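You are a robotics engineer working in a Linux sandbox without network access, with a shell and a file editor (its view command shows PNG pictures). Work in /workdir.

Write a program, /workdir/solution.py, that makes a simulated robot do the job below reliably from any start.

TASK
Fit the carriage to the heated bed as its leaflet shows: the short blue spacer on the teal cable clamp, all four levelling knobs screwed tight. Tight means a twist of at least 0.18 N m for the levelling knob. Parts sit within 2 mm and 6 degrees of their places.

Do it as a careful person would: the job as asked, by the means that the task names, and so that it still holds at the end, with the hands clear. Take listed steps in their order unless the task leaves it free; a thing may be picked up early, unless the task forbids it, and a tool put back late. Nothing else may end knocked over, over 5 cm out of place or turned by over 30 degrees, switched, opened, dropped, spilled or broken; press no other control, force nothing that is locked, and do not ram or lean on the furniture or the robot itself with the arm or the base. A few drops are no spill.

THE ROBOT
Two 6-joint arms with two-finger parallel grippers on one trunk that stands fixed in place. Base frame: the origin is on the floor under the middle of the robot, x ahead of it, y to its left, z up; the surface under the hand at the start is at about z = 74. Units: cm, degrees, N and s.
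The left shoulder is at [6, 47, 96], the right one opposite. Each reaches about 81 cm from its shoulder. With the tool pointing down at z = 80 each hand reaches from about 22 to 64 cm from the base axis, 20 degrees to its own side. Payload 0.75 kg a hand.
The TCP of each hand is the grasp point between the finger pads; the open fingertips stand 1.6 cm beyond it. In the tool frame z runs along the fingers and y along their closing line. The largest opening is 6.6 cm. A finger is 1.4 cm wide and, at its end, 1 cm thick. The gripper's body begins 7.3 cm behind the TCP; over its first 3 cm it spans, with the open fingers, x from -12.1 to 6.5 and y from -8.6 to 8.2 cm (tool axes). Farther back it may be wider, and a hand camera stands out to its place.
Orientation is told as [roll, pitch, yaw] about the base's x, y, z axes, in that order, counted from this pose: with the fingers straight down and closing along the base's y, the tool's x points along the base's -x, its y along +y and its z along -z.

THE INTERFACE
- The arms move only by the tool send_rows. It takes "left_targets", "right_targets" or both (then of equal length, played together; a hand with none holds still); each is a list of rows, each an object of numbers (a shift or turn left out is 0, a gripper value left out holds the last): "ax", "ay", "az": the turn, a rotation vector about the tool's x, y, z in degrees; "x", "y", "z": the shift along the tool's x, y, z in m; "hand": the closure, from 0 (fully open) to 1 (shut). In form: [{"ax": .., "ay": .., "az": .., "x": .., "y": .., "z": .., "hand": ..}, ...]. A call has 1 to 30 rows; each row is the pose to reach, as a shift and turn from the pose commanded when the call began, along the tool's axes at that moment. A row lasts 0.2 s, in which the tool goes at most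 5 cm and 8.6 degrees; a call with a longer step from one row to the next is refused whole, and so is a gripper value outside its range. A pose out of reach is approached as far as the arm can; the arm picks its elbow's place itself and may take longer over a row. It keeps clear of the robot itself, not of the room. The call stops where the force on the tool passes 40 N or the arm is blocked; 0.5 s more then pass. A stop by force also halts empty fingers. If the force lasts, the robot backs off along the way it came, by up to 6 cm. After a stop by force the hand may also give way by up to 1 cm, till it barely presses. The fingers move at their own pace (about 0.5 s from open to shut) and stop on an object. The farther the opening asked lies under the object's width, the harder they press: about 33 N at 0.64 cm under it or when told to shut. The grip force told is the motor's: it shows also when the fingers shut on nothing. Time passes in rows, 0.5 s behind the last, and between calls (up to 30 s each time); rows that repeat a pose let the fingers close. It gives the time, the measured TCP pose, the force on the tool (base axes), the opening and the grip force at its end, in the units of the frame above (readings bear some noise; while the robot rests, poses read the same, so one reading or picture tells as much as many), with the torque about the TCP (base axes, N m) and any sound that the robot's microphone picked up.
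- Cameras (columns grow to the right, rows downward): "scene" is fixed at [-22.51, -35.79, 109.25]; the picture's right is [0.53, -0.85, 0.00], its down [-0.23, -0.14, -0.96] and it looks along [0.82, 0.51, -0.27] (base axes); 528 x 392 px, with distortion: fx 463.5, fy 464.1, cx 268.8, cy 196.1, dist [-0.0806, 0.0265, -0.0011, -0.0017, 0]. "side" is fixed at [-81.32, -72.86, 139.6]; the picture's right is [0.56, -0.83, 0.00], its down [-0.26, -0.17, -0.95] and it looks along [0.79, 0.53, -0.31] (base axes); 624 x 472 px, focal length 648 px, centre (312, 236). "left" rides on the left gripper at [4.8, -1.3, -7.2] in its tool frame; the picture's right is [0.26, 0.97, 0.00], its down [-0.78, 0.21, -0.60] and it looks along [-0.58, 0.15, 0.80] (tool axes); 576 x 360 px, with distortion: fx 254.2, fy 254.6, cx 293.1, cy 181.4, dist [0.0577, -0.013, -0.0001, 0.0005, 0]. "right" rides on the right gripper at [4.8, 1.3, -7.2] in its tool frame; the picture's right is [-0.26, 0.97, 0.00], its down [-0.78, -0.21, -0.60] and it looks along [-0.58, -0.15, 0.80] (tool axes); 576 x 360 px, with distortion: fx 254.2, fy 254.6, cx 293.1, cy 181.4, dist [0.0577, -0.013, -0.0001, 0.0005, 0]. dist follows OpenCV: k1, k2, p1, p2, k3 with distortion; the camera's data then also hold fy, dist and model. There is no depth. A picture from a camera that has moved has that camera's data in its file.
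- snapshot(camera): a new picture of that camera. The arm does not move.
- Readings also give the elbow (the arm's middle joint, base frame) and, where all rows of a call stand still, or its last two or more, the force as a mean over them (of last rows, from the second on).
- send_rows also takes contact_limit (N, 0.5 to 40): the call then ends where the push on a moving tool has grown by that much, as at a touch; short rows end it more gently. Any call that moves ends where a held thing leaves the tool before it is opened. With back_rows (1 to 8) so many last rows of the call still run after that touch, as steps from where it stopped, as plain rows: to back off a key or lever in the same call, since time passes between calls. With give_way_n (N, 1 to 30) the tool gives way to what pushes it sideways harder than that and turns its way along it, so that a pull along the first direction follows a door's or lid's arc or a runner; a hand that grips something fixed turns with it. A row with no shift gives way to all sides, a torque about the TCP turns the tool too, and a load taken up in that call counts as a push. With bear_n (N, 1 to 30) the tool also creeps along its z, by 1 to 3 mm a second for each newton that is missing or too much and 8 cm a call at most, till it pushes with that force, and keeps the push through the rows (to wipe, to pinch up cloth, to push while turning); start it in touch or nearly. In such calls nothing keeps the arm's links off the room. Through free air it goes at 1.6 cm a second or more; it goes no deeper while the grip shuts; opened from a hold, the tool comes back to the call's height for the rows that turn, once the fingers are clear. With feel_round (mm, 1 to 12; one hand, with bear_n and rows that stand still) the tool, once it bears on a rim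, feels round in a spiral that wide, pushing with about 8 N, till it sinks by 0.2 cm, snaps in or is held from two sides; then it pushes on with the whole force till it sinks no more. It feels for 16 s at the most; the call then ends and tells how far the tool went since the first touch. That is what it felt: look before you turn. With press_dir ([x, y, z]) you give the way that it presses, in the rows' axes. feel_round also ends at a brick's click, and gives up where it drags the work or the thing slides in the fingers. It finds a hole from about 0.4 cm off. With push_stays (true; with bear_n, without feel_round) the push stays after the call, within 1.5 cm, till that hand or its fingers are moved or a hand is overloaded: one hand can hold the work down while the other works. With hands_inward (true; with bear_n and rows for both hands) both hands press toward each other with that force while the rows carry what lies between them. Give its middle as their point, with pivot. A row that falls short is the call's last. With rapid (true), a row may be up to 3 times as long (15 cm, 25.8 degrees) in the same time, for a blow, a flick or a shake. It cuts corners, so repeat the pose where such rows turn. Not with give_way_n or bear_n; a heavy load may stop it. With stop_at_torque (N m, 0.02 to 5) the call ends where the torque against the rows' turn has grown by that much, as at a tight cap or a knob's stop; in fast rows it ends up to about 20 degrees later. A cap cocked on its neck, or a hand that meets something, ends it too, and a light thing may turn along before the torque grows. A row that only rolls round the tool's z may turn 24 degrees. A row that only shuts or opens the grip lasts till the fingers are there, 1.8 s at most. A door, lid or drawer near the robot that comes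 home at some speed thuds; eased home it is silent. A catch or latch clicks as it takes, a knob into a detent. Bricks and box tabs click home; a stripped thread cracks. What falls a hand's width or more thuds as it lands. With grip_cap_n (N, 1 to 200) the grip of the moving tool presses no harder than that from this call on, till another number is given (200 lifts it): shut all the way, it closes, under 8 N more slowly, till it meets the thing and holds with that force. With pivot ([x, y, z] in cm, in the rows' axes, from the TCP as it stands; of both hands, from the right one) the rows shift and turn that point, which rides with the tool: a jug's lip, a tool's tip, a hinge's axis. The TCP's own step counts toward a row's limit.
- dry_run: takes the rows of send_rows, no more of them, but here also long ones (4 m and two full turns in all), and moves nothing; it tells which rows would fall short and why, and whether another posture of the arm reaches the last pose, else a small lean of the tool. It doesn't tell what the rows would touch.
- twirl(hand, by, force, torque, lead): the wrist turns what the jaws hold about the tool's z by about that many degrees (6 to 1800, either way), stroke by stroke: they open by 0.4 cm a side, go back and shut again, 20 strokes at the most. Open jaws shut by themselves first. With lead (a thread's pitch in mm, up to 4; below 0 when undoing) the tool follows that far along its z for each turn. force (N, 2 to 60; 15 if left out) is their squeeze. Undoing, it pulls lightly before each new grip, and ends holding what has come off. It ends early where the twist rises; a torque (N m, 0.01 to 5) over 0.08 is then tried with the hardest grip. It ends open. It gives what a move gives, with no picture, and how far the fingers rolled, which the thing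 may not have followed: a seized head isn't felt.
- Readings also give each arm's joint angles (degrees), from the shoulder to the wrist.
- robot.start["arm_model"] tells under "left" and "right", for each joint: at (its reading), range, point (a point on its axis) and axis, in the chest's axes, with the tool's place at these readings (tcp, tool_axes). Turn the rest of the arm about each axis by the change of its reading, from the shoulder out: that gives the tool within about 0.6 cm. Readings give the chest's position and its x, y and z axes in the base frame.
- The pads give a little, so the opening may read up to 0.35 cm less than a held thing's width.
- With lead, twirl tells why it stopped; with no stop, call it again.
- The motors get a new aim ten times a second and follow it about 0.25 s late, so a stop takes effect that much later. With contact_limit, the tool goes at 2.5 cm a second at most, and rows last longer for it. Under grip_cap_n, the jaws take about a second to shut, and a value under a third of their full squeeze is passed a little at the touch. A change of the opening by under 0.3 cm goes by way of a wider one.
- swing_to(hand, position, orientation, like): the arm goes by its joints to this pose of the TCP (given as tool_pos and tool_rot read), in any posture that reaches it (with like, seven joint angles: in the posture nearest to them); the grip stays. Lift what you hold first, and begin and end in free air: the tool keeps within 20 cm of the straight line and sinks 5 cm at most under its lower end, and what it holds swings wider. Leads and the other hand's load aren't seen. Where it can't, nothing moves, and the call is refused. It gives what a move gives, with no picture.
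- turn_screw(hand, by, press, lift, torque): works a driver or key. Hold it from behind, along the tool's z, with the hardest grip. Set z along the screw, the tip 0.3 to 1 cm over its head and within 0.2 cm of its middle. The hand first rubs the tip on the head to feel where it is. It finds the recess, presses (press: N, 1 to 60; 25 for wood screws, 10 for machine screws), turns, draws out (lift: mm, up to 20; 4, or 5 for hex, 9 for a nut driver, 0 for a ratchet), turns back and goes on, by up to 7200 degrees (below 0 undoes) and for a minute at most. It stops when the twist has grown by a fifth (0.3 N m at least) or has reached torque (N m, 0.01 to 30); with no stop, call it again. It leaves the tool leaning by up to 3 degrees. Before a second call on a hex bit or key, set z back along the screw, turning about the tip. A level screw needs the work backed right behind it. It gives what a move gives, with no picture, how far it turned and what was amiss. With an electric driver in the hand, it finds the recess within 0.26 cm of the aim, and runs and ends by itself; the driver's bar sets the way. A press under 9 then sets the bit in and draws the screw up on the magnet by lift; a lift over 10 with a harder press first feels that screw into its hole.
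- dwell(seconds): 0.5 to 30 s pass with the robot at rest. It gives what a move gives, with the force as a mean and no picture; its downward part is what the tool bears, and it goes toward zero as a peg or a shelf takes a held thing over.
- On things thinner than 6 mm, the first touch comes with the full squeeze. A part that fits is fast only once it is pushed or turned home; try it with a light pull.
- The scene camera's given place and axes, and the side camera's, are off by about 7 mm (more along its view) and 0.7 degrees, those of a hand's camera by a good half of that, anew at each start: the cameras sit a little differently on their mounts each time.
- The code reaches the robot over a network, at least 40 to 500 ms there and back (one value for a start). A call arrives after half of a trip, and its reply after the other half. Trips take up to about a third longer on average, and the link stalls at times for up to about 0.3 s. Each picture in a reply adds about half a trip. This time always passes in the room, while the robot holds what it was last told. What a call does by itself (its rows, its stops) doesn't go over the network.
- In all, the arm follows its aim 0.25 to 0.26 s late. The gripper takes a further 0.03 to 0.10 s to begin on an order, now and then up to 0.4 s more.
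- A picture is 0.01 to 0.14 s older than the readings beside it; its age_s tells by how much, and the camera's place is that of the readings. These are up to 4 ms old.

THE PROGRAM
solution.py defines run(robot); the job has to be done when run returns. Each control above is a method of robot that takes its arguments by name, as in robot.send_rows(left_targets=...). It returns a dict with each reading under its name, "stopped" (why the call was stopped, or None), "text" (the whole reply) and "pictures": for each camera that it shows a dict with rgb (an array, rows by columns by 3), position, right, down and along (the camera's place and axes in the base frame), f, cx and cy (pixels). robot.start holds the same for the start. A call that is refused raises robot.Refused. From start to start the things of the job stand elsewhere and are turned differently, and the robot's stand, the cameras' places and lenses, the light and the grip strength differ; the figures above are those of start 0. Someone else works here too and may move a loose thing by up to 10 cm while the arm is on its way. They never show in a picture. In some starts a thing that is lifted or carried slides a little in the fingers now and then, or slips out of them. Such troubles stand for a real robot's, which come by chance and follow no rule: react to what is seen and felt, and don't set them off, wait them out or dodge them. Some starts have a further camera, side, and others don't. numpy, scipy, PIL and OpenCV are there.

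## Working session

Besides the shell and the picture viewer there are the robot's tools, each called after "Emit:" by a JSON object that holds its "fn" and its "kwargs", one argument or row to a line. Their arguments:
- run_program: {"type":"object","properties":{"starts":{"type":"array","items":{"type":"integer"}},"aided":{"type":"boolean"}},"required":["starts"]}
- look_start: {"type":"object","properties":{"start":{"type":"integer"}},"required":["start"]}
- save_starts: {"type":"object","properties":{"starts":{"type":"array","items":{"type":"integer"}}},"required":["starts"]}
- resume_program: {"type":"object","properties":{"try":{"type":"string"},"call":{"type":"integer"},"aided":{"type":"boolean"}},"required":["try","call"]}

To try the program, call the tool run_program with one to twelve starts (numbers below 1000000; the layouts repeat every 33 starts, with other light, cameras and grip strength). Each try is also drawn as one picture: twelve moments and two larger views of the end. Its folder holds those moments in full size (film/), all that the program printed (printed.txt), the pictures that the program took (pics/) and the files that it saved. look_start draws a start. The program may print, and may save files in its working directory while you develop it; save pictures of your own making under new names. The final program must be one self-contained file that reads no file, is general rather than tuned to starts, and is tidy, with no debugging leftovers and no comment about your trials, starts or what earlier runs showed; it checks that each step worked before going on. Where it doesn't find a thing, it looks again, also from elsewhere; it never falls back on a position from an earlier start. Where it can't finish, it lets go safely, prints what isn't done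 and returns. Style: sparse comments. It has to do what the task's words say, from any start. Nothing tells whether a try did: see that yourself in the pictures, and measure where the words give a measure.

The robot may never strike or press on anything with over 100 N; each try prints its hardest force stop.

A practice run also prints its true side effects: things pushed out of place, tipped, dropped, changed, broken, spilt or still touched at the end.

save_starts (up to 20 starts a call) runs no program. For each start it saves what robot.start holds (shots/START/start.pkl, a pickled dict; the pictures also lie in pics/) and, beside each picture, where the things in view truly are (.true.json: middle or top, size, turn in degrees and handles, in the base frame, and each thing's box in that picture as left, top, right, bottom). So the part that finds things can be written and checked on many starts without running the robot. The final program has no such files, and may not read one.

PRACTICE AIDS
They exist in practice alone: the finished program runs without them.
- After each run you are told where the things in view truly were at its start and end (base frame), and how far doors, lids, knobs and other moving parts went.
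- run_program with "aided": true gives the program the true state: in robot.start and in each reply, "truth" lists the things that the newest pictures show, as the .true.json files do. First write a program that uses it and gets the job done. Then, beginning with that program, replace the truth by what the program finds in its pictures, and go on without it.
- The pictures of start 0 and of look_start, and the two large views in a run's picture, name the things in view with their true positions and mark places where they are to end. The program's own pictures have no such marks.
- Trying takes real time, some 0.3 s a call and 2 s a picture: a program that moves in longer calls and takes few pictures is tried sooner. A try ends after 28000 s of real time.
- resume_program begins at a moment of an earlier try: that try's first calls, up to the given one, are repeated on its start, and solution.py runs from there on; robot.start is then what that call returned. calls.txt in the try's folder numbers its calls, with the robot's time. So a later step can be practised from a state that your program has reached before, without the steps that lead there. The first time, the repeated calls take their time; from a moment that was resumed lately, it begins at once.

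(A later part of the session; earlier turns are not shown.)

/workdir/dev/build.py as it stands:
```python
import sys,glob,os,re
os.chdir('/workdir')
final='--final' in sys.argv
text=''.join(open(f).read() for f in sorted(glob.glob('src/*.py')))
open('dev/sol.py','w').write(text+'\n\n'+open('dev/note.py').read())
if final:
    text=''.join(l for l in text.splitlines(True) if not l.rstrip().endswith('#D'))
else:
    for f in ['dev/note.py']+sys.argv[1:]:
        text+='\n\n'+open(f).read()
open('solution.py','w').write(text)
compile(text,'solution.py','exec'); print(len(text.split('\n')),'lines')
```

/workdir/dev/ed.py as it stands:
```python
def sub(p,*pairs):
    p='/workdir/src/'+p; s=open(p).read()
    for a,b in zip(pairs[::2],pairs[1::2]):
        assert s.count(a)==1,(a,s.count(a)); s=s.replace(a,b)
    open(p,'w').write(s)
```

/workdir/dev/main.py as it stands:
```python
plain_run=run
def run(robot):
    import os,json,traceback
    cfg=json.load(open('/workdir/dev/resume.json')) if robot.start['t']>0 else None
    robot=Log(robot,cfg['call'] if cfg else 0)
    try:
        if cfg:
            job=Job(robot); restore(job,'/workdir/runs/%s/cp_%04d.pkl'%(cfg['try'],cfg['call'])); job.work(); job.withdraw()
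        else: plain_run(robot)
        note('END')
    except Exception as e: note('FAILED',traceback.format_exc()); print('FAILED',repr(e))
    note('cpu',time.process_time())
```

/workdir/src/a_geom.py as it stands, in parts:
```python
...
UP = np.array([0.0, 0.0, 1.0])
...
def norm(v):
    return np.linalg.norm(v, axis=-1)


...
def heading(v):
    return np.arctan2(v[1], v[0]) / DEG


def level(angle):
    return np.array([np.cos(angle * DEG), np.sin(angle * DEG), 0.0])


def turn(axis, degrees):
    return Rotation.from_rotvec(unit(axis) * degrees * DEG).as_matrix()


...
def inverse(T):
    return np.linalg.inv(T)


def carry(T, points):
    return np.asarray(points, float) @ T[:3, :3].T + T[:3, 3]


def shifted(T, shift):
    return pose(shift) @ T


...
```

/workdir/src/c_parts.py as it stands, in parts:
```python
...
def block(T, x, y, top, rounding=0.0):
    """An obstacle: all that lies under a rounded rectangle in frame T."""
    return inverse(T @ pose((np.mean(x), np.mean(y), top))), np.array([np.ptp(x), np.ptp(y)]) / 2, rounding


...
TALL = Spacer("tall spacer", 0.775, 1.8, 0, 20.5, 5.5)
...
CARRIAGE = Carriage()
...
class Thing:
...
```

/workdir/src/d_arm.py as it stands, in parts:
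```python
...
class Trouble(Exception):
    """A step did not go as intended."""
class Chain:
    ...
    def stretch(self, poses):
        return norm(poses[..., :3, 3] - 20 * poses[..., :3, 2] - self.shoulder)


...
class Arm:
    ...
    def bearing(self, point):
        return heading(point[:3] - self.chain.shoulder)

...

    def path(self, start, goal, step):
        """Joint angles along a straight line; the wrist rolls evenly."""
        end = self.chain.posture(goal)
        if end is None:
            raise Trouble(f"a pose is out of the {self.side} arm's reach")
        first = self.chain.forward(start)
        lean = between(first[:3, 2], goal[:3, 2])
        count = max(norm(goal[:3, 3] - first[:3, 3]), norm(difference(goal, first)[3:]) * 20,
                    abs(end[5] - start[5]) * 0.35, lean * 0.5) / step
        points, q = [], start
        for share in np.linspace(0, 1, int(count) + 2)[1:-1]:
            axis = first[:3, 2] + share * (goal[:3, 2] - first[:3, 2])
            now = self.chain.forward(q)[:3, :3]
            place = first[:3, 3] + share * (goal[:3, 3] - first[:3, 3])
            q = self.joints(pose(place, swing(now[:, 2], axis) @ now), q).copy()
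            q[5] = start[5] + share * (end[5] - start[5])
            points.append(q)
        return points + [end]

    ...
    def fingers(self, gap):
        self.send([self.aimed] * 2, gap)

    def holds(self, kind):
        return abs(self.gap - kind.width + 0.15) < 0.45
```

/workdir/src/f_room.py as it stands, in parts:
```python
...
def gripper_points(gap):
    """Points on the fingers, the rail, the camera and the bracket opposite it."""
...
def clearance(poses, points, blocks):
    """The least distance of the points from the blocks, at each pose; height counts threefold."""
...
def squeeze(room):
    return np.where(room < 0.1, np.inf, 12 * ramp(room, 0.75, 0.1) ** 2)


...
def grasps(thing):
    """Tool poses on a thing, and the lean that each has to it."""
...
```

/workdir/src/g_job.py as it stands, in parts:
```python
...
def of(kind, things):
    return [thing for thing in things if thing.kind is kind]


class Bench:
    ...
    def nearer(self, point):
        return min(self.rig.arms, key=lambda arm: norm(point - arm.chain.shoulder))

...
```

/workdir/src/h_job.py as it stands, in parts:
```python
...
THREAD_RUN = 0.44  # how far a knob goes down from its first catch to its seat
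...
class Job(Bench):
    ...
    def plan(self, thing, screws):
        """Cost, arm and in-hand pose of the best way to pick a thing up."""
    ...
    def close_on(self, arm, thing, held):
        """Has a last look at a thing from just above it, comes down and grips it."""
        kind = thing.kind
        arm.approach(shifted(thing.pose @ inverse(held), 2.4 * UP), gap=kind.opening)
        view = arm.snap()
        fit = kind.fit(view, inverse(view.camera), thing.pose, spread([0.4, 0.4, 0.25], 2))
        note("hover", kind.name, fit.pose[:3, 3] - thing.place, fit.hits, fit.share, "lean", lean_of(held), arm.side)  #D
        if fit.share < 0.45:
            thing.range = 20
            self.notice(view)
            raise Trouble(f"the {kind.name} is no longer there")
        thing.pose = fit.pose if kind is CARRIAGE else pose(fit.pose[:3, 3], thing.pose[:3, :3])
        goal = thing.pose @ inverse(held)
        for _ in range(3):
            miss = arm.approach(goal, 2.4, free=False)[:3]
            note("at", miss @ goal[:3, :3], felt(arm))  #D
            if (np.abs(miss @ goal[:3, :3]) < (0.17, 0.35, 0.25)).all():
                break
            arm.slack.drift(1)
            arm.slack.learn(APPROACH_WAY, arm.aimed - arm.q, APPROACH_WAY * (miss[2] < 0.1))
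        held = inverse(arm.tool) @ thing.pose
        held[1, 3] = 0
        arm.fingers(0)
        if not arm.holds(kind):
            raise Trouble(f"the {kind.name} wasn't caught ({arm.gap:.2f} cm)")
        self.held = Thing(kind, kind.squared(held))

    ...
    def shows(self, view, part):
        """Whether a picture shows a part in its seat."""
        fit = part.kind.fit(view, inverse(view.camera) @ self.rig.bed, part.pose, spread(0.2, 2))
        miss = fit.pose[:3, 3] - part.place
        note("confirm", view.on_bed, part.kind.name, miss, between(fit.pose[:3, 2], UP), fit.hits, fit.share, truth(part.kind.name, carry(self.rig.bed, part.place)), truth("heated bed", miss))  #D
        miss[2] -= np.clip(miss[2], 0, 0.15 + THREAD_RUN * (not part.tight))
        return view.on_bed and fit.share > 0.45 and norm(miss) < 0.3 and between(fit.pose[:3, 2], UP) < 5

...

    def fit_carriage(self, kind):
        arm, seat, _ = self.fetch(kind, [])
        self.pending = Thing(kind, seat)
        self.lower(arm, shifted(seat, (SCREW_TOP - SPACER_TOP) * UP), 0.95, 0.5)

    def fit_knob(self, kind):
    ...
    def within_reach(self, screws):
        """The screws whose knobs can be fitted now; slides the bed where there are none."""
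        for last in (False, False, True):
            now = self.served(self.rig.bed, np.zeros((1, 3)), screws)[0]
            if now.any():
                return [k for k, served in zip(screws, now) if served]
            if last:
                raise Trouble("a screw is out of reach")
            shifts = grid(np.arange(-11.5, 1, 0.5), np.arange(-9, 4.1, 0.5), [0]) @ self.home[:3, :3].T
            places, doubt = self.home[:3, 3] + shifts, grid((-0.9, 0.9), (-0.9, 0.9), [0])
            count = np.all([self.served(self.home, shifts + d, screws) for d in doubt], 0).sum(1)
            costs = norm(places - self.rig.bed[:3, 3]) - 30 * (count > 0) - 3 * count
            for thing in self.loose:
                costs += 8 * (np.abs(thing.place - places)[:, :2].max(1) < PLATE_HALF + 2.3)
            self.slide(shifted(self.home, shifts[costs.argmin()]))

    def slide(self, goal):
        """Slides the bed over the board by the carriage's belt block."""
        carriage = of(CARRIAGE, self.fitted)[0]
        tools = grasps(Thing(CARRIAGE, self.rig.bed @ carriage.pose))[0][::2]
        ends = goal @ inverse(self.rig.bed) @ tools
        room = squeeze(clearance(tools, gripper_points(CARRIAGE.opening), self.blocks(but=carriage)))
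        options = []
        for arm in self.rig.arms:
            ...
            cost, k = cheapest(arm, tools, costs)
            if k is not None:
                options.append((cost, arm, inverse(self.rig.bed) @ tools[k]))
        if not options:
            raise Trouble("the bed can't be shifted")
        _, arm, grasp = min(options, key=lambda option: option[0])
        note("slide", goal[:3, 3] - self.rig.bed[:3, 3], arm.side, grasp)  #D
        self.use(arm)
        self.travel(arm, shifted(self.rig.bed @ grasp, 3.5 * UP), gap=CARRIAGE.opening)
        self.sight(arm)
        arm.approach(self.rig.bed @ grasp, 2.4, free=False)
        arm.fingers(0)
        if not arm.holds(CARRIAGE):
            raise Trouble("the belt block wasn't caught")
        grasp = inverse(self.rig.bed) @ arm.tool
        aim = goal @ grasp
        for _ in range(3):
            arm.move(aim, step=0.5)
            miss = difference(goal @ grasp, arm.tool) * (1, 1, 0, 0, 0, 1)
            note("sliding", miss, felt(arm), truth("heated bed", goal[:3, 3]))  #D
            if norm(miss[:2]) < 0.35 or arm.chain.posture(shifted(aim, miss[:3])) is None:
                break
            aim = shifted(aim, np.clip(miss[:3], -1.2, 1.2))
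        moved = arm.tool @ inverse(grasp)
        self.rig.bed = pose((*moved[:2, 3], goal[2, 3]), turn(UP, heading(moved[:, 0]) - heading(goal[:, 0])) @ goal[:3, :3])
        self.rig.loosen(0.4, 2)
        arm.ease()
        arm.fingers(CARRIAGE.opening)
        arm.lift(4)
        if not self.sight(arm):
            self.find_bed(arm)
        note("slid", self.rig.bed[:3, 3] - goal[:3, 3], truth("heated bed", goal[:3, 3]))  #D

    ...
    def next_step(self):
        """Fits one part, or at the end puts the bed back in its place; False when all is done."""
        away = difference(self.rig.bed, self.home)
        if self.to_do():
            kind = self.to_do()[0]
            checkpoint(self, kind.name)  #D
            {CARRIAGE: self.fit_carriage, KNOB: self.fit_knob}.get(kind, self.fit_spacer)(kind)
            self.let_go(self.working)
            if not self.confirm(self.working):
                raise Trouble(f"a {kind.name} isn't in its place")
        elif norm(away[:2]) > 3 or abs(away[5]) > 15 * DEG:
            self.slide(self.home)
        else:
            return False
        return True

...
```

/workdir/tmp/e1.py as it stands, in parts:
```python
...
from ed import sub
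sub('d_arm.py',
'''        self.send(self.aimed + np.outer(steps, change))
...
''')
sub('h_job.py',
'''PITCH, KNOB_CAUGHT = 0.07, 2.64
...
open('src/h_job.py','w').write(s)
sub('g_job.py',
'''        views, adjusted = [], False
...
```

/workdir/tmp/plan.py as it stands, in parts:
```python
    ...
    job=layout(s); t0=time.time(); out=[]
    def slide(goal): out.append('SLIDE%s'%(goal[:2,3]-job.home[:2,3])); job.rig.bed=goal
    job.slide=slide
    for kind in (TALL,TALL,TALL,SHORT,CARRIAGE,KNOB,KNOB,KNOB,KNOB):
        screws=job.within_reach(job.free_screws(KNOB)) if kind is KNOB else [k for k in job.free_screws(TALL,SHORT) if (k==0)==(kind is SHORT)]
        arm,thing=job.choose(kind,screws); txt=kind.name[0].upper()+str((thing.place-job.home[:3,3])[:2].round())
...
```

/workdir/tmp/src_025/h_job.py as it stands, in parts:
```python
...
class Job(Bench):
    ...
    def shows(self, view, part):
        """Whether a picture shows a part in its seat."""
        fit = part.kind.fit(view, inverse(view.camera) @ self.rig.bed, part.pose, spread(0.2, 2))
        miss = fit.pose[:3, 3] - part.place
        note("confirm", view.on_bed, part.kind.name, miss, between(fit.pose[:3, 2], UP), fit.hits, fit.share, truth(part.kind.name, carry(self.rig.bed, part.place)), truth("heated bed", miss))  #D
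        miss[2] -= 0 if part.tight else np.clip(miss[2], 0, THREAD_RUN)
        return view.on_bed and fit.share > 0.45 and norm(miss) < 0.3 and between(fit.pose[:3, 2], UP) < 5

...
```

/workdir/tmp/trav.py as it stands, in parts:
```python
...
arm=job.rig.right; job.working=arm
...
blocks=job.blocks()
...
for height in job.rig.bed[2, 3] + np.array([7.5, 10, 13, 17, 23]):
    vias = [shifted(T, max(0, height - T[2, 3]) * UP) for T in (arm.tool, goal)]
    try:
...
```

```bash
cd /workdir; cp tmp/src_025/f_room.py tmp/src_025/d_arm.py tmp/src_025/c_parts.py tmp/src_025/h_job.py src/; cat > tmp/e.py <<'E'
import sys; sys.path.insert(0,'/workdir/dev')
from ed import sub
sub('h_job.py',
'''        miss[2] -= 0 if part.tight else np.clip(miss[2], 0, THREAD_RUN)''',
'''        miss[2] -= np.clip(miss[2], 0, 0.15 + THREAD_RUN * (not part.tight))''',
'''    def fit_carriage(self, kind):
        arm, seat''','''    def fit_carriage(self, kind):
        for carriage in of(kind, self.loose):
            if norm(self.rig.bed[:3, 3] - self.home[:3, 3]) < 7 and self.plan(carriage, [])[0] > 13:
                self.draw_near(self.nearer(carriage.place))
        arm, seat''',
'''            self.slide(shifted(self.home, shifts[costs.argmin()]))

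    def slide(self, goal):
        """Slides the bed over the board by the carriage's belt block."""
        carriage = of(CARRIAGE, self.fitted)[0]
        tools = grasps(Thing(CARRIAGE, self.rig.bed @ carriage.pose))[0][::2]
        ends = goal @ inverse(self.rig.bed) @ tools
        room = squeeze(clearance(tools, gripper_points(CARRIAGE.opening), self.blocks(but=carriage)))
''','''            self.slide(shifted(self.home, shifts[costs.argmin()]), *of(CARRIAGE, self.fitted))

    def draw_near(self, arm):
        """Pulls the bed toward an arm by the nearest spacer, in line with its middle so that it won't turn."""
        bed = self.rig.bed
        spacer = min(of(TALL, self.fitted), key=lambda t: norm(carry(bed, t.place) - arm.chain.shoulder))
        self.slide(shifted(bed, 5 * level(heading(bed[:3, :3] @ spacer.place))), spacer)

    def slide(self, goal, handle):
        """Slides the bed over the board by a part that is fitted to it."""
        kind = handle.kind
        tools = grasps(Thing(kind, self.rig.bed @ handle.pose))[0][::2]
        ends = goal @ inverse(self.rig.bed) @ tools
        room = squeeze(clearance(tools, gripper_points(kind.opening), self.blocks(but=handle)))
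''',
'''3.5 * UP), gap=CARRIAGE.opening)''','''3.5 * UP), gap=kind.opening)''',
'''        if not arm.holds(CARRIAGE):
            raise Trouble("the belt block wasn't caught")''','''        if not arm.holds(kind):
            raise Trouble(f"the {kind.name} wasn't caught")''',
'''        arm.fingers(CARRIAGE.opening)''','''        arm.fingers(kind.opening)''',
'''            self.slide(self.home)''','''            self.slide(self.home, *of(CARRIAGE, self.fitted))''')
sub('g_job.py','''            vias = [shifted(T, max(0, height - T[2, 3]) * UP) for T in (arm.tool, goal)]''',
'''            vias = [arm.raised(T, max(0, height - T[2, 3])) for T in (arm.tool, goal)]''')
sub('d_arm.py','''    def path(self, start, goal, step):''','''    def raised(self, T, height):
        """A pose above T, drawn toward the shoulder where the arm would fall short."""
        high = shifted(T, height * UP)
        excess = self.chain.stretch(high) - max(self.chain.stretch(T), 58.5)
        return shifted(high, -1.1 * max(excess, 0) * level(self.bearing(high)))

    def path(self, start, goal, step):''')
E
python3 tmp/e.py; python3 dev/build.py dev/main.py; sed -i 's/vias = \[shifted(T, max(0, height - T\[2, 3\]) \* UP)/vias = [arm.raised(T, max(0, height - T[2, 3]))/' tmp/trav.py; python3 tmp/trav.py; sed -i 's/def slide(goal):/def slide(goal,h):/; s/^        screws=job.within_reach/        if kind is CARRIAGE and job.plan(of(kind,job.loose)[0],[])[0]>13: job.draw_near(job.rig.right)\n        screws=job.within_reach/' tmp/plan.py; python3 tmp/plan.py 2 0 4 14 31 10 24
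```

```text
2070 lines
12.727109173654705 [[-0.   -0.83  0.56  0.39]
 [-1.    0.    0.   -0.  ]
 [-0.   -0.56 -0.83  1.28]
 [ 0.    0.    0.    1.  ]]
[-26.33  38.25  87.81  36.25  29.06 117.5 ] [ -37.11   61.3    40.51  -31.11   60.03 -115.59] 58.61061886680666
2 [51.5  0.5] T[-15.  12.] l-0(4)>3 | T[ 7. 28.] l-32(10)>2 | T[17. 27.] l26(18)>None r26(10)>1 | S[13. -9.] r38(23)>None l26(9)>0 | SLIDE[-3.2  -3.84] | C[  2. -26.] r20(7)>0 | L[-4. 13.] l-18(19)>None r-0(6)>2 | SLIDE[-5.5 -9. ] | L[-13.  20.] l-26(20)>None r-0(5)>3 | L[-5. 32.] l-26(20)>None r-0(6)>1 | SLIDE[-11.5  -1. ] | L[13. 32.] l10(18)>None l-0(3)>0 6s
0 [46.5  5.5] T[ 6. 13.] l-0(4)>3 | T[12.  2.] l26(7)>2 | T[18. 13.] l32(9)>1 | S[ 8. 24.] l10(2)>0 | C[ -6. -21.] r-34(11)>0 | L[-10.  30.] l-0(3)>3 | L[ 2. 33.] l-0(5)>0 | SLIDE[-2.  2.] | L[10. 30.] l-0(5)>2 | SLIDE[-8.  -3.5] | L[24. 27.] l26(18)>None r-0(7)>1 6s
4 [46.5  5.5] T[14. 31.] l-0(4)>3 | T[13.  5.] l26(6)>2 | T[-16.   8.] l-50(27)>None l32(9)>1 | S[-8. 33.] l10(2)>0 | C[ -2. -24.] r-34(11)>0 | L[-2. 17.] l-0(3)>3 | L[ 7. 23.] l-0(5)>0 | SLIDE[-2.  2.] | L[-14.  21.] l-0(8)>2 | SLIDE[-8.  -3.5] | L[-14.  30.] l-26(17)>None r-0(7)>1 5s
14 [46.5  5.5] T[-10.  12.] l-0(4)>3 | T[ 1. 30.] l18(3)>2 | T[ 7. 32.] l32(9)>1 | S[ 6. 12.] l10(2)>0 | C[  0. -21.] r-34(11)>0 | L[-8. 28.] l-0(3)>3 | L[12. 18.] l-0(6)>0 | SLIDE[-2.  2.] | L[-14.  21.] l-0(8)>2 | SLIDE[-8.  -3.5] | L[17. 29.] l10(15)>None r-0(7)>1 5s
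31 [46.5  5.5] T[-12.  -2.] r-10(2)>2 | T[-15.  19.] l10(9)>3 | T[-15.  13.] l-50(27)>None l32(9)>1 | S[18. 26.] l18(3)>0 | C[  6. -29.] r-34(11)>0 | L[-13.  24.] l-0(3)>3 | L[-8. 32.] l-0(5)>0 | SLIDE[-2.  2.] | L[  0. -15.] r-0(7)>2 | SLIDE[-8.  -3.5] | L[ 9. 31.] l-0(16)>None r-0(7)>1 6s
10 [41.5 10.5] T[-0. 17.] l-0(3)>2 | T[-8. 30.] l-0(2)>3 | T[-15.  32.] l-122(31)>None l18(2)>1 | S[-15.  19.] l-0(1)>0 | C[  9. -24.] r-34(12)>0 | L[ 5. 15.] l-0(3)>0 | L[14.  7.] l-0(3)>3 | L[ 0. 31.] l-0(3)>2 | SLIDE[-2.5  2.5] | L[ 7. 29.] l-0(4)>1 4s
24 [41.5 10.5] T[15. 12.] l-0(3)>2 | T[11. 17.] l-0(2)>3 | T[20. 23.] l18(2)>1 | S[18.  3.] l18(3)>0 | C[  2. -32.] r-34(12)>0 | L[-10.  28.] l-0(3)>0 | L[13. 26.] l-0(1)>3 | L[ 2. 32.] l-0(3)>2 | SLIDE[-2.5  2.5] | L[13.  3.] l10(15)>None l-0(4)>1 5sTraceback (most recent call last):
  File "/workdir/tmp/trav.py", line 16, in <module>
    vias = [arm.raised(T, max(0, height - T[2, 3])) for T in (arm.tool, goal)]
            ~~~~~~~~~~^^^^^^^^^^^^^^^^^^^^^^^^^^^^^
  File "/workdir/dev/sol.py", line 861, in raised
    return shifted(high, -1.1 * max(excess, 0) * level(self.bearing(high)))
                                                       ~~~~~~~~~~~~^^^^^^
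  File "/workdir/dev/sol.py", line 845, in bearing
    return heading(point[:3] - self.chain.shoulder)
                   ~~~~~~~~~~^~~~~~~~~~~~~~~~~~~~~
ValueError: operands could not be broadcast together with shapes (3,4) (3,) 
```

```bash
cd /workdir; sed -i 's/level(self.bearing(high)))/level(self.bearing(high[:3, 3])))/; s/return heading(point\[:3\] - self.chain.shoulder)/return heading(point - self.chain.shoulder)/' src/d_arm.py; grep -n "bearing(" src/*.py; python3 dev/build.py dev/main.py; python3 tmp/trav.py; cat src/e_rig.py src/b_view.py
```

```text
src/d_arm.py:155:    def bearing(self, point):
src/d_arm.py:160:        place = target - back * level(self.bearing(target) + aside) + height * UP
src/d_arm.py:165:            place = place - level(self.bearing(place))
src/d_arm.py:172:        return shifted(high, -1.1 * max(excess, 0) * level(self.bearing(high[:3, 3])))
src/h_job.py:17:    return Thing(KNOB, pose(place, turn(UP, arm.bearing(place) + ROLL_LIMIT)))
2070 lines
12.727109173654705 [[-0.   -0.83  0.56  0.39]
 [-1.    0.    0.   -0.  ]
 [-0.   -0.56 -0.83  1.28]
 [ 0.    0.    0.    1.  ]]
[-26.33  38.25  87.81  36.25  29.06 117.5 ] [ -37.11   61.3    40.51  -31.11   60.03 -115.59] 58.61061886680666
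82.76710795741627 -8.220726013183594 59.375240541628514 58.60937163180414
85.26710795741627 -2.074830627441406 59.33671217951397 58.592969985367766
88.26710795741627 2.0013518796604504 59.33549347317043 58.565595836097785
92.26710795741627 9.0 59.30441372801377 58.5272426460856
98.26710795741627 a pose is out of the right arm's reach 58.51241588813533


# ---------------------------------------------------------------- calibration

BOARD_COLOUR = np.array([160, 145, 118])
PLATE_HEIGHT = 75.3


def fit_fingers(views, hand):
    """Where the tool is for its camera, from the fingers' outline against several backgrounds."""
    edges = finger_edges(views[0].gap)
    normal = edges.drawn(views[0], hand)[1]
    shifts = grid(*[np.arange(-1.3, 1.31, 0.1)] * 3)
    uv = views[0].project(carry(hand, edges.points + shifts[:, None]))
    score = 0
    for view in views:
        view.uncover()
        grey = view.smooth.mean(2)
        score += np.minimum(np.abs(sample(grey, uv + 2 * normal) - sample(grey, uv - 2 * normal)), 15).mean(1)
    guess = hand @ pose(shifts[score.argmax()])
    fits = [Fit(view, np.eye(4), lambda eye, reach: [edges], guess, spread(0.5, 0.4), (4, 3, 2, 2)) for view in views]
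    return max(fits, key=lambda fit: fit.merit)


def colour_gains(views, points):
    """Gains that give the board, seen at most of these points, its usual colour."""
    pixels = [view.pixels(points) for view in views]
    colours = np.concatenate([sample(view.rgb, uv[view.sees(uv)]) for view, uv in zip(views, pixels)])
    if len(colours) < 30:
        return np.ones(3)
    red, _, blue = shares(colours)
    warm = colours[(red - blue > np.percentile(red - blue, 50)) & (red - blue < 0.25)]
    return BOARD_COLOUR / np.median(warm, axis=0)


def fit_bed(view, model, guess, doubt):
    """The best of a few fits: the heater's tracks look alike a pitch apart."""
    blur = np.sqrt(doubt[0, 0] + doubt[1, 1] + 100 * doubt[5, 5]) * view.focal[0] / norm(guess[:3, 3])
    reaches = [r for r in (18, 12, 8, 5) if r < 3 * blur] + [4, 3, 2, 2]
    fits = []
    for shift in sorted(grid((0, -0.6, 0.6), (0, -TRACE_PITCH, TRACE_PITCH), [0]), key=norm):
        if shift @ np.linalg.solve(doubt[:3, :3], shift) < 9:
            fits.append(Fit(view, np.eye(4), model, guess, doubt, reaches, shift))
            if fits[-1].share > 0.8 or fits[0].count < 30:
                break
    return max(fits, key=lambda fit: fit.merit)


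class Rig:
    """A Kalman filter over each arm's joint errors and camera mount, and the bed's pose."""

    def __init__(self, robot):
        self.left, self.right = self.arms = [Arm(robot, side) for side in ("left", "right")]
        self.bed = None
        self.model = BARE
        self.prior = np.zeros((30, 30))
        for first in (0, 12):
            self.prior[first:first + 6, first:first + 6] = np.diag([1.0, 1.0, 1.0, 3.0, 3.0, 3.0]) ** 2
        self.prior[24:, 24:] = spread([0, 0, 0.3], [0.1, 0.1, 0])
        self.doubt = self.prior.copy()

    def first(self, arm):
        return 12 * self.arms.index(arm)

    def adjust_camera(self, arm, views):
        """Sets the arm's colour gains and camera mount from pictures of the board."""
        fit = fit_fingers(views, arm.hand)
        note("fingers", arm.side, fit.hits, fit.share)  #D
        if fit.share < 1 - 0.025 * len(views):
            return False
        arm.hand, i = fit.pose, self.first(arm) + 6
        self.prior[i:i + 6, i:i + 6] = self.doubt[i:i + 6, i:i + 6] = fit.doubt + spread(0.02, 0.05)
        for view in views:
            view.hide(arm.hand, finger_hulls(view.gap))
            view.camera = arm.camera(view.q)
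        arm.gains = colour_gains(views, grid(np.arange(36, 57), np.arange(-26, 38), [PLATE_HEIGHT]))
        for view in views:
            view.rgb *= np.float32(arm.gains)
        return True

    def loosen(self, shift, degrees):
        """The bed may have slid."""
        self.doubt[24:, 24:] += spread([shift, shift, 0], [0, 0, degrees])

    def _expect(self, view):
        arm = view.arm

        def seen(x):
            tool = arm.chain.forward(view.q + arm.errors + x[:6])
            return arm.hand @ from_twist(x[6:12]) @ inverse(tool) @ self.bed @ from_twist(x[12:])

        now = seen(np.zeros(18))
        slope = np.zeros((6, 30))
        columns = np.r_[self.first(arm) + np.arange(12), 24:30]
        slope[:, columns] = np.transpose([to_twist(inverse(now) @ seen(d)) for d in 1e-4 * np.eye(18)]) / 1e-4
        return now, slope

    def refine(self, view, hits=28):
        """Learns from the bed in a picture; False where it is not seen as expected."""
        arm, i = view.arm, self.first(view.arm)
        wander = 0.015 + 0.003 * min(norm((view.q - arm.last_seen)[:3]), 30)
        self.doubt[i:i + 6, i:i + 6] += np.eye(6) * wander ** 2
        arm.last_seen = view.q
        now, slope = self._expect(view)
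        doubt, jolted = self.doubt, self.doubt.copy()
        jolted[i:i + 6, i:i + 6] += np.eye(6) * 0.15 ** 2
        jolted[24:, 24:] += spread([0.7, 0.7, 0], [0, 0, 3])
        expected, wider = (slope @ d @ slope.T + spread(0.025, 0.1) for d in (doubt, jolted))
        fit = fit_bed(view, self.model, now, expected)
        if fit.count > 50 and (fit.share < 0.55 or fit.strays > 0.1 * fit.hits):
            other = fit_bed(view, self.model, now, wider)
            note("   wider", fit.hits, fit.strays, fit.count, "->", other.hits, other.strays, other.count, other.twist * np.repeat([1, 1 / DEG], 3))  #D
            if other.merit > max(35, 1.15 * fit.merit):
                fit, doubt, expected = other, jolted, wider
        self.fit = fit  #D
        if fit.hits < max(hits, 2.7 * fit.strays) or fit.share < 0.55:
            return False
        gain = doubt @ slope.T @ np.linalg.inv(expected)
        change = gain @ fit.twist
        self.doubt = doubt + np.diag(0.08 * change) ** 2 - gain @ (expected - fit.doubt) @ gain.T
        for each in self.arms:
            own = change[self.first(each):][:12]
            each.errors, each.hand = each.errors + own[:6], each.hand @ from_twist(own[6:])
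        self.bed = self.bed @ from_twist(change[24:])
        view.camera = arm.camera(view.q)
        return True

    def relearn(self, views):
        """Goes over the first pictures again, now that the errors are roughly known."""
        self.doubt = self.prior.copy()
        self.loosen(1, 2)
        return sum(self.refine(view) for view in views)

    def locate(self, view):
        """Searches a picture for the bed."""
        known, doubt = self.bed, self.doubt.copy()
        if known is None:
            guesses = bed_guesses(view, view.on_level([view.centre * (1, 0.6)], PLATE_HEIGHT)[0], 0, 36)
        else:
            guesses = bed_guesses(view, known[:3, 3], heading(known[:, 0]), 15)
        for guess in guesses:
            self.bed = guess
            self.loosen(3, 10)
            if self.refine(view, hits=100):
                return True
            self.bed, self.doubt = known, doubt.copy()
        return False
# ---------------------------------------------------------------- pictures

def sample(image, uv):
    flat = np.clip(uv.reshape(-1, 2), -1e4, 1e4).astype(np.float32)
    grid = np.r_[flat, np.zeros((512 - len(flat) % 512, 2), np.float32)].reshape(-1, 512, 2)
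    out = cv2.remap(image, grid, None, cv2.INTER_LINEAR, borderMode=cv2.BORDER_REPLICATE)
    depth = image.shape[2:]
    return out.reshape((-1,) + depth)[:len(flat)].reshape(uv.shape[:-1] + depth)


def shares(rgb):
    return np.moveaxis(rgb / (rgb.sum(-1, keepdims=True) + 30), -1, 0)


class View:
    """One picture. Points are given in the camera's own frame."""

    def __init__(self, picture, gains=1.0):
        self.rgb = (picture["rgb"] * np.float32(gains)).astype(np.float32)
        self.focal = np.array([picture["f"], picture.get("fy", picture["f"])])
        self.centre = np.array([picture["cx"], picture["cy"]])
        self.dist = np.array(picture.get("dist", np.zeros(5)), float)
        self.uncover()

    @property
    def smooth(self):
        return cv2.GaussianBlur(self.rgb, (0, 0), 0.9)

    def uncover(self):
        self.free = np.zeros(self.rgb.shape[:2], np.float32)
        self.free[3:-3, 3:-3] = 1

    def project(self, points):
        xy = np.clip(points[..., :2] / np.maximum(points[..., 2:], 0.1), -1.6, 1.6)
        x, y = xy[..., 0], xy[..., 1]
        k1, k2, p1, p2, k3 = self.dist
        r = x * x + y * y
        g = 1 + r * (k1 + r * (k2 + r * k3))
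        u = x * g + 2 * p1 * x * y + p2 * (r + 2 * x * x)
        v = y * g + 2 * p2 * x * y + p1 * (r + 2 * y * y)
        return np.stack([u, v], -1) * self.focal + self.centre

    def rays(self, uv):
        flat = ((np.reshape(uv, (-1, 2)) - self.centre) / self.focal)[:, None]
        xy = cv2.undistortPoints(flat, np.eye(3), self.dist)[:, 0]
        return np.c_[xy, np.ones(len(xy))]

    def on_level(self, uv, height):
        """Base-frame points where the pixels' rays meet a level plane."""
        rays = self.rays(uv) @ self.camera[:3, :3].T
        eye = self.camera[:3, 3]
        return eye + rays * ((height - eye[2]) / np.minimum(rays[:, 2], -1e-3))[:, None]

    def pixels(self, points):
        return self.project(carry(inverse(self.camera), points))

    def sees(self, uv):
        return sample(self.free, uv) > 0.99

    def hide(self, T, hulls):
        self.free = self.free.copy()
        for points in hulls:
            hull = cv2.convexHull(self.project(carry(T, points)).round().astype(np.int32))
            cv2.fillConvexPoly(self.free, hull, 0)
            cv2.polylines(self.free, [hull], True, 0, 6)


PATTERN_CELLS = grid(*[np.arange(-15, 15.1, 0.5)] * 2, [0])


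def matches(view, layers, patterns, around, yaws, within=36):
    """The level poses at which the patterns best match the picture's layers."""
    xs, ys = (c + np.arange(-36, 36, 0.5) for c in around[:2])
    uv = view.pixels(grid(xs, ys, [around[2]]))
    ground = (sample(np.float32(layers), uv) * view.sees(uv)[:, None]).reshape(len(xs), len(ys), -1)
    found = []
    for yaw in yaws:
        spin = cv2.getRotationMatrix2D((30, 30), yaw, 1)
        kernels = [cv2.warpAffine(np.float32(p).reshape(61, 61), spin, (61, 61)) for p in patterns]
        score = sum(cv2.filter2D(ground[..., k], -1, kernel, borderType=0) for k, kernel in enumerate(kernels))
        score[np.maximum.outer(np.abs(xs - around[0]), np.abs(ys - around[1])) > within] = -np.inf
        i, j = np.unravel_index(score.argmax(), score.shape)
        found.append((score[i, j], pose((xs[i], ys[j], around[2]), turn(UP, yaw))))
    scores = np.array([score for score, _ in found])
    peaks = (scores >= np.roll(scores, 1)) & (scores >= np.roll(scores, -1))
    return [found[k][1] for k in np.argsort(-scores) if peaks[k] or scores[k] >= np.sort(scores)[-2]][:4]


class Edges:
    """Sample points on a thing's edges: place, direction and the way out."""

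    def __init__(self, points, along, out, test):
        self.points = np.asarray(points, float)
        self.along = np.broadcast_to(np.asarray(along, float), self.points.shape)
        self.out = np.broadcast_to(np.asarray(out, float), self.points.shape)
        self.test = test

    def only(self, keep):
        return Edges(self.points[keep], self.along[keep], self.out[keep], self.test)

    def drawn(self, view, T):
        uv = view.project(carry(T, self.points))
        tangent = unit(view.project(carry(T, self.points + 0.01 * self.along)) - uv)
        normal = tangent[:, ::-1] * [1, -1]
        out = view.project(carry(T, self.points + 0.01 * self.out)) - uv
        return uv, normal * np.where((out * normal).sum(1) < 0, -1, 1)[:, None]

    def measure(self, view, T, reach):
        """Points in view, the pixels found for them, their normals and which were found."""
        uv, normal = self.drawn(view, T)
        seen = view.sees(uv)
        uv, normal = uv[seen], normal[seen]
        steps = np.arange(-reach - 3, reach + 3.01, 0.5)
        line = uv[:, None] + steps[:, None] * normal[:, None]
        across = (normal[:, ::-1] * [1, -1])[:, None]
        colour = sum(sample(view.rgb, line + s * across) for s in (-1, 0, 1)) / 3
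        slope = norm(colour[:, 7:-5] - colour[:, 5:-7])
        score = slope * self.test(colour[:, 1:-11], colour[:, 11:-1])
        score[:, 1:-1] *= (slope[:, 1:-1] >= slope[:, 2:]) & (slope[:, 1:-1] >= slope[:, :-2])
        score *= np.exp(-0.7 * (steps[6:-6] / reach) ** 2)
        i, k = np.arange(len(uv)), score[:, 1:-1].argmax(1) + 1
        a, b, c = slope[i, k - 1], slope[i, k], slope[i, k + 1]
        offset = steps[k + 6] + 0.25 * np.clip((a - c) / np.minimum(a - 2 * b + c, -1e-6), -1, 1)
        found = uv + offset[:, None] * normal
        return self.points[seen], found, normal, (score[i, k] > 2.5) & view.sees(found)


def segment(a, b, out, test, step):
    a, b = np.array(a, float), np.array(b, float)
    count = max(2, int(norm(b - a) / step))
    share = (np.arange(count)[:, None] + 1) / (count + 1)
    return Edges(a + share * (b - a), unit(b - a), out, test)


def circle(centre, radius, test, count, inward=False):
    a = (np.arange(count) + 0.5) * 2 * np.pi / count
    out = np.c_[np.cos(a), np.sin(a), 0 * a]
    return Edges(centre + radius * out, np.cross(UP, out), -out if inward else out, test)


def rectangle(x0, x1, y0, y1, z, test, step):
    corners = np.array([[x0, y0, z], [x1, y0, z], [x1, y1, z], [x0, y1, z]], float)
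    return joined([segment(a, b, np.cross(unit(b - a), UP), test, step)
                   for a, b in zip(corners, np.roll(corners, -1, 0))])


def joined(edges):
    fields = [np.concatenate([getattr(e, f) for e in edges]) for f in ("points", "along", "out")]
    return Edges(*fields, edges[0].test)


def facing(edges, eye):
    return ((eye - edges.points) * edges.out).sum(1) > 0


def outline(edges, eye, depth):
    """Top edges of a slab, moved to its foot where the side shows."""
    drop = np.outer(facing(edges, eye) * depth, UP)
    return Edges(edges.points - drop, edges.along, edges.out, edges.test)


class Fit:
    """Pose of a thing in a view, fitted to the edges of its model.

    `frame` is the working frame's pose for the camera; `model(eye, reach)` lists the
    edges to be seen from `eye`; `doubt` is the covariance of the guess, as a twist in
    the thing's frame; `reaches` are the search ranges of the rounds, in pixels.
    """

    def __init__(self, view, frame, model, guess, doubt, reaches, shift=(0, 0, 0)):
        prior = np.linalg.inv(doubt)
        self.twist = np.r_[shift, 0.0, 0.0, 0.0]
        for reach in reaches:
            T = frame @ guess @ from_twist(self.twist)
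            marks = [edges.measure(view, T, reach) for edges in model(inverse(T)[:3, 3], reach)]
            points, found, normal, good = (np.concatenate(field) for field in zip(*marks))
            self.marks = points, found, normal, good  #D
            nudged = [frame @ guess @ from_twist(self.twist + d) for d in 1e-4 * np.eye(6)]
            now, *moved = [(view.project(carry(U, points)) * normal).sum(1) for U in [T] + nudged]
            slope, error = (np.array(moved) - now).T / 1e-4, (found * normal).sum(1) - now
            for _ in range(4):
                soft = 0.25 * reach
                weight = good / (1 + (error / soft) ** 2) / max(1.0, soft) ** 2
                total = prior + slope.T @ (slope * weight[:, None])
                step = np.linalg.solve(total, slope.T @ (weight * error) - prior @ self.twist)
                self.twist, error = self.twist + step, error - slope @ step
        self.pose = guess @ from_twist(self.twist)
        self.doubt = np.linalg.inv(total)
        self.hits = int((good & (np.abs(error) < 1.0)).sum())
        self.strays, self.count = int(good.sum()) - self.hits, len(error)
        self.share, self.merit = self.hits / max(15, self.count), self.hits - self.strays
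```

Emit:
{"fn": "run_program", "kwargs": {
  "starts": [2,35,101,134],
  "aided": true
}}

```text
start 2: the program ran to its end; ended at 1939 s after 835 calls; force stops 0; side effects: none; picture: runs/028_start2/film.png
truly, at the start (base frame, cm): tall spacer middle [36.5, 12.9, 74.9], turned 86.0 degrees; tall spacer middle [68.4, 27.8, 75.7], turned -97.0 degrees; tall spacer middle [58.3, 28.7, 75.7], turned 100.0 degrees; short spacer middle [64.5, -8.6, 75.4], turned -47.0 degrees; bed carriage middle [53.5, -25.4, 76.8], turned 14.0 degrees; levelling knob middle [47.7, 13.2, 75.5], turned -108.0 degrees; levelling knob middle [38.8, 20.5, 75.5], turned -86.0 degrees; levelling knob middle [46.5, 32.2, 75.5], turned 146.0 degrees; levelling knob middle [64.4, 32.4, 75.5], turned 178.0 degrees; heated bed middle [51.9, 0.5, 76.5], turned -90.0 degrees; heated bed kit board middle [54.0, 0.5, 74.9], turned -90.0 degrees
truly, at the end (base frame, cm): tall spacer middle [45.9, 7.7, 76.2], turned 165.0 degrees; tall spacer middle [57.7, -6.8, 76.2], turned 108.0 degrees; tall spacer middle [45.7, -6.7, 76.2], turned 2.0 degrees; short spacer middle [57.9, 7.6, 76.5], turned 26.0 degrees; bed carriage middle [51.8, 0.4, 78.2], turned 89.0 degrees; levelling knob middle [45.7, -6.8, 78.2], turned 137.0 degrees; levelling knob middle [57.7, -6.8, 78.2], turned -101.0 degrees; levelling knob middle [45.9, 7.6, 78.2], turned -145.0 degrees; levelling knob middle [57.9, 7.6, 78.2], turned 59.0 degrees
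The carriage is fitted and all four knobs are tight.

start 35: the program ran to its end; ended at 1804 s after 835 calls; force stops 0; side effects: none; picture: runs/028_start35/film.png
truly, at the start (base frame, cm): tall spacer middle [36.5, 12.9, 74.9], turned 86.0 degrees; tall spacer middle [68.4, 27.8, 75.7], turned -97.0 degrees; tall spacer middle [58.3, 28.7, 75.7], turned 100.0 degrees; short spacer middle [64.5, -8.6, 75.4], turned -47.0 degrees; bed carriage middle [53.5, -25.4, 76.8], turned 14.0 degrees; levelling knob middle [47.7, 13.2, 75.5], turned -108.0 degrees; levelling knob middle [38.8, 20.5, 75.5], turned -86.0 degrees; levelling knob middle [46.5, 32.2, 75.5], turned 146.0 degrees; levelling knob middle [64.4, 32.4, 75.5], turned 178.0 degrees; heated bed middle [51.9, 0.5, 76.5], turned -90.0 degrees; heated bed kit board middle [54.0, 0.5, 74.9], turned -90.0 degrees
truly, at the end (base frame, cm): tall spacer middle [45.5, 7.5, 76.2], turned 175.0 degrees; tall spacer middle [57.4, -6.9, 76.2], turned 172.0 degrees; tall spacer middle [45.3, -6.8, 76.2], turned 1.0 degrees; short spacer middle [57.5, 7.5, 76.5], turned 70.0 degrees; bed carriage middle [51.4, 0.3, 78.2], turned 90.0 degrees; levelling knob middle [45.4, -6.8, 78.2], turned 143.0 degrees; levelling knob middle [57.4, -6.9, 78.2], turned 89.0 degrees; levelling knob middle [45.5, 7.6, 78.2], turned -64.0 degrees; levelling knob middle [57.5, 7.5, 78.2], turned 66.0 degrees
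The carriage is fitted and all four knobs are tight.

start 101: the program ran to its end; ended at 1776 s after 848 calls; force stops 0; side effects: none; picture: runs/028_start101/film.png
truly, at the start (base frame, cm): tall spacer middle [36.5, 12.9, 74.9], turned 86.0 degrees; tall spacer middle [68.4, 27.8, 75.7], turned -97.0 degrees; tall spacer middle [58.3, 28.7, 75.7], turned 100.0 degrees; short spacer middle [64.5, -8.6, 75.4], turned -47.0 degrees; bed carriage middle [53.5, -25.4, 76.8], turned 14.0 degrees; levelling knob middle [47.7, 13.2, 75.5], turned -108.0 degrees; levelling knob middle [38.8, 20.5, 75.5], turned -86.0 degrees; levelling knob middle [46.5, 32.2, 75.5], turned 146.0 degrees; levelling knob middle [64.4, 32.4, 75.5], turned 178.0 degrees; heated bed middle [51.9, 0.5, 76.5], turned -90.0 degrees; heated bed kit board middle [54.0, 0.5, 74.9], turned -90.0 degrees
truly, at the end (base frame, cm): tall spacer middle [45.4, 7.8, 76.2], turned 156.0 degrees; tall spacer middle [57.0, -7.0, 76.2], turned -173.0 degrees; tall spacer middle [44.9, -6.6, 76.2], turned 88.0 degrees; short spacer middle [57.4, 7.5, 76.5], turned 6.0 degrees; bed carriage middle [51.2, 0.4, 78.2], turned 88.0 degrees; levelling knob middle [44.9, -6.6, 78.2], turned 112.0 degrees; levelling knob middle [56.9, -7.0, 78.2], turned 87.0 degrees; levelling knob middle [45.4, 7.8, 78.2], turned -65.0 degrees; levelling knob middle [57.4, 7.4, 78.2], turned 59.0 degrees
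The carriage is fitted and all four knobs are tight.

start 134: the program ran to its end; ended at 1711 s after 816 calls; force stops 0; side effects: none; picture: runs/028_start134/film.png
truly, at the start (base frame, cm): tall spacer middle [36.5, 12.9, 74.9], turned 86.0 degrees; tall spacer middle [68.4, 27.8, 75.7], turned -97.0 degrees; tall spacer middle [58.3, 28.7, 75.7], turned 100.0 degrees; short spacer middle [64.5, -8.6, 75.4], turned -47.0 degrees; bed carriage middle [53.5, -25.4, 76.8], turned 14.0 degrees; levelling knob middle [47.7, 13.2, 75.5], turned -108.0 degrees; levelling knob middle [38.8, 20.5, 75.5], turned -86.0 degrees; levelling knob middle [46.5, 32.2, 75.5], turned 146.0 degrees; levelling knob middle [64.4, 32.4, 75.5], turned 178.0 degrees; heated bed middle [51.9, 0.5, 76.5], turned -90.0 degrees; heated bed kit board middle [54.0, 0.5, 74.9], turned -90.0 degrees
truly, at the end (base frame, cm): tall spacer middle [45.6, 7.4, 76.2], turned 163.0 degrees; tall spacer middle [57.4, -7.2, 76.2], turned -139.0 degrees; tall spacer middle [45.3, -7.0, 76.2], turned 91.0 degrees; short spacer middle [57.6, 7.2, 76.5], turned 7.0 degrees; bed carriage middle [51.4, 0.1, 78.2], turned 89.0 degrees; levelling knob middle [45.4, -7.0, 78.2], turned 139.0 degrees; levelling knob middle [57.3, -7.2, 78.2], turned -80.0 degrees; levelling knob middle [45.6, 7.4, 78.2], turned -60.0 degrees; levelling knob middle [57.6, 7.2, 78.2], turned 156.0 degrees
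The carriage is fitted and all four knobs are tight.
```

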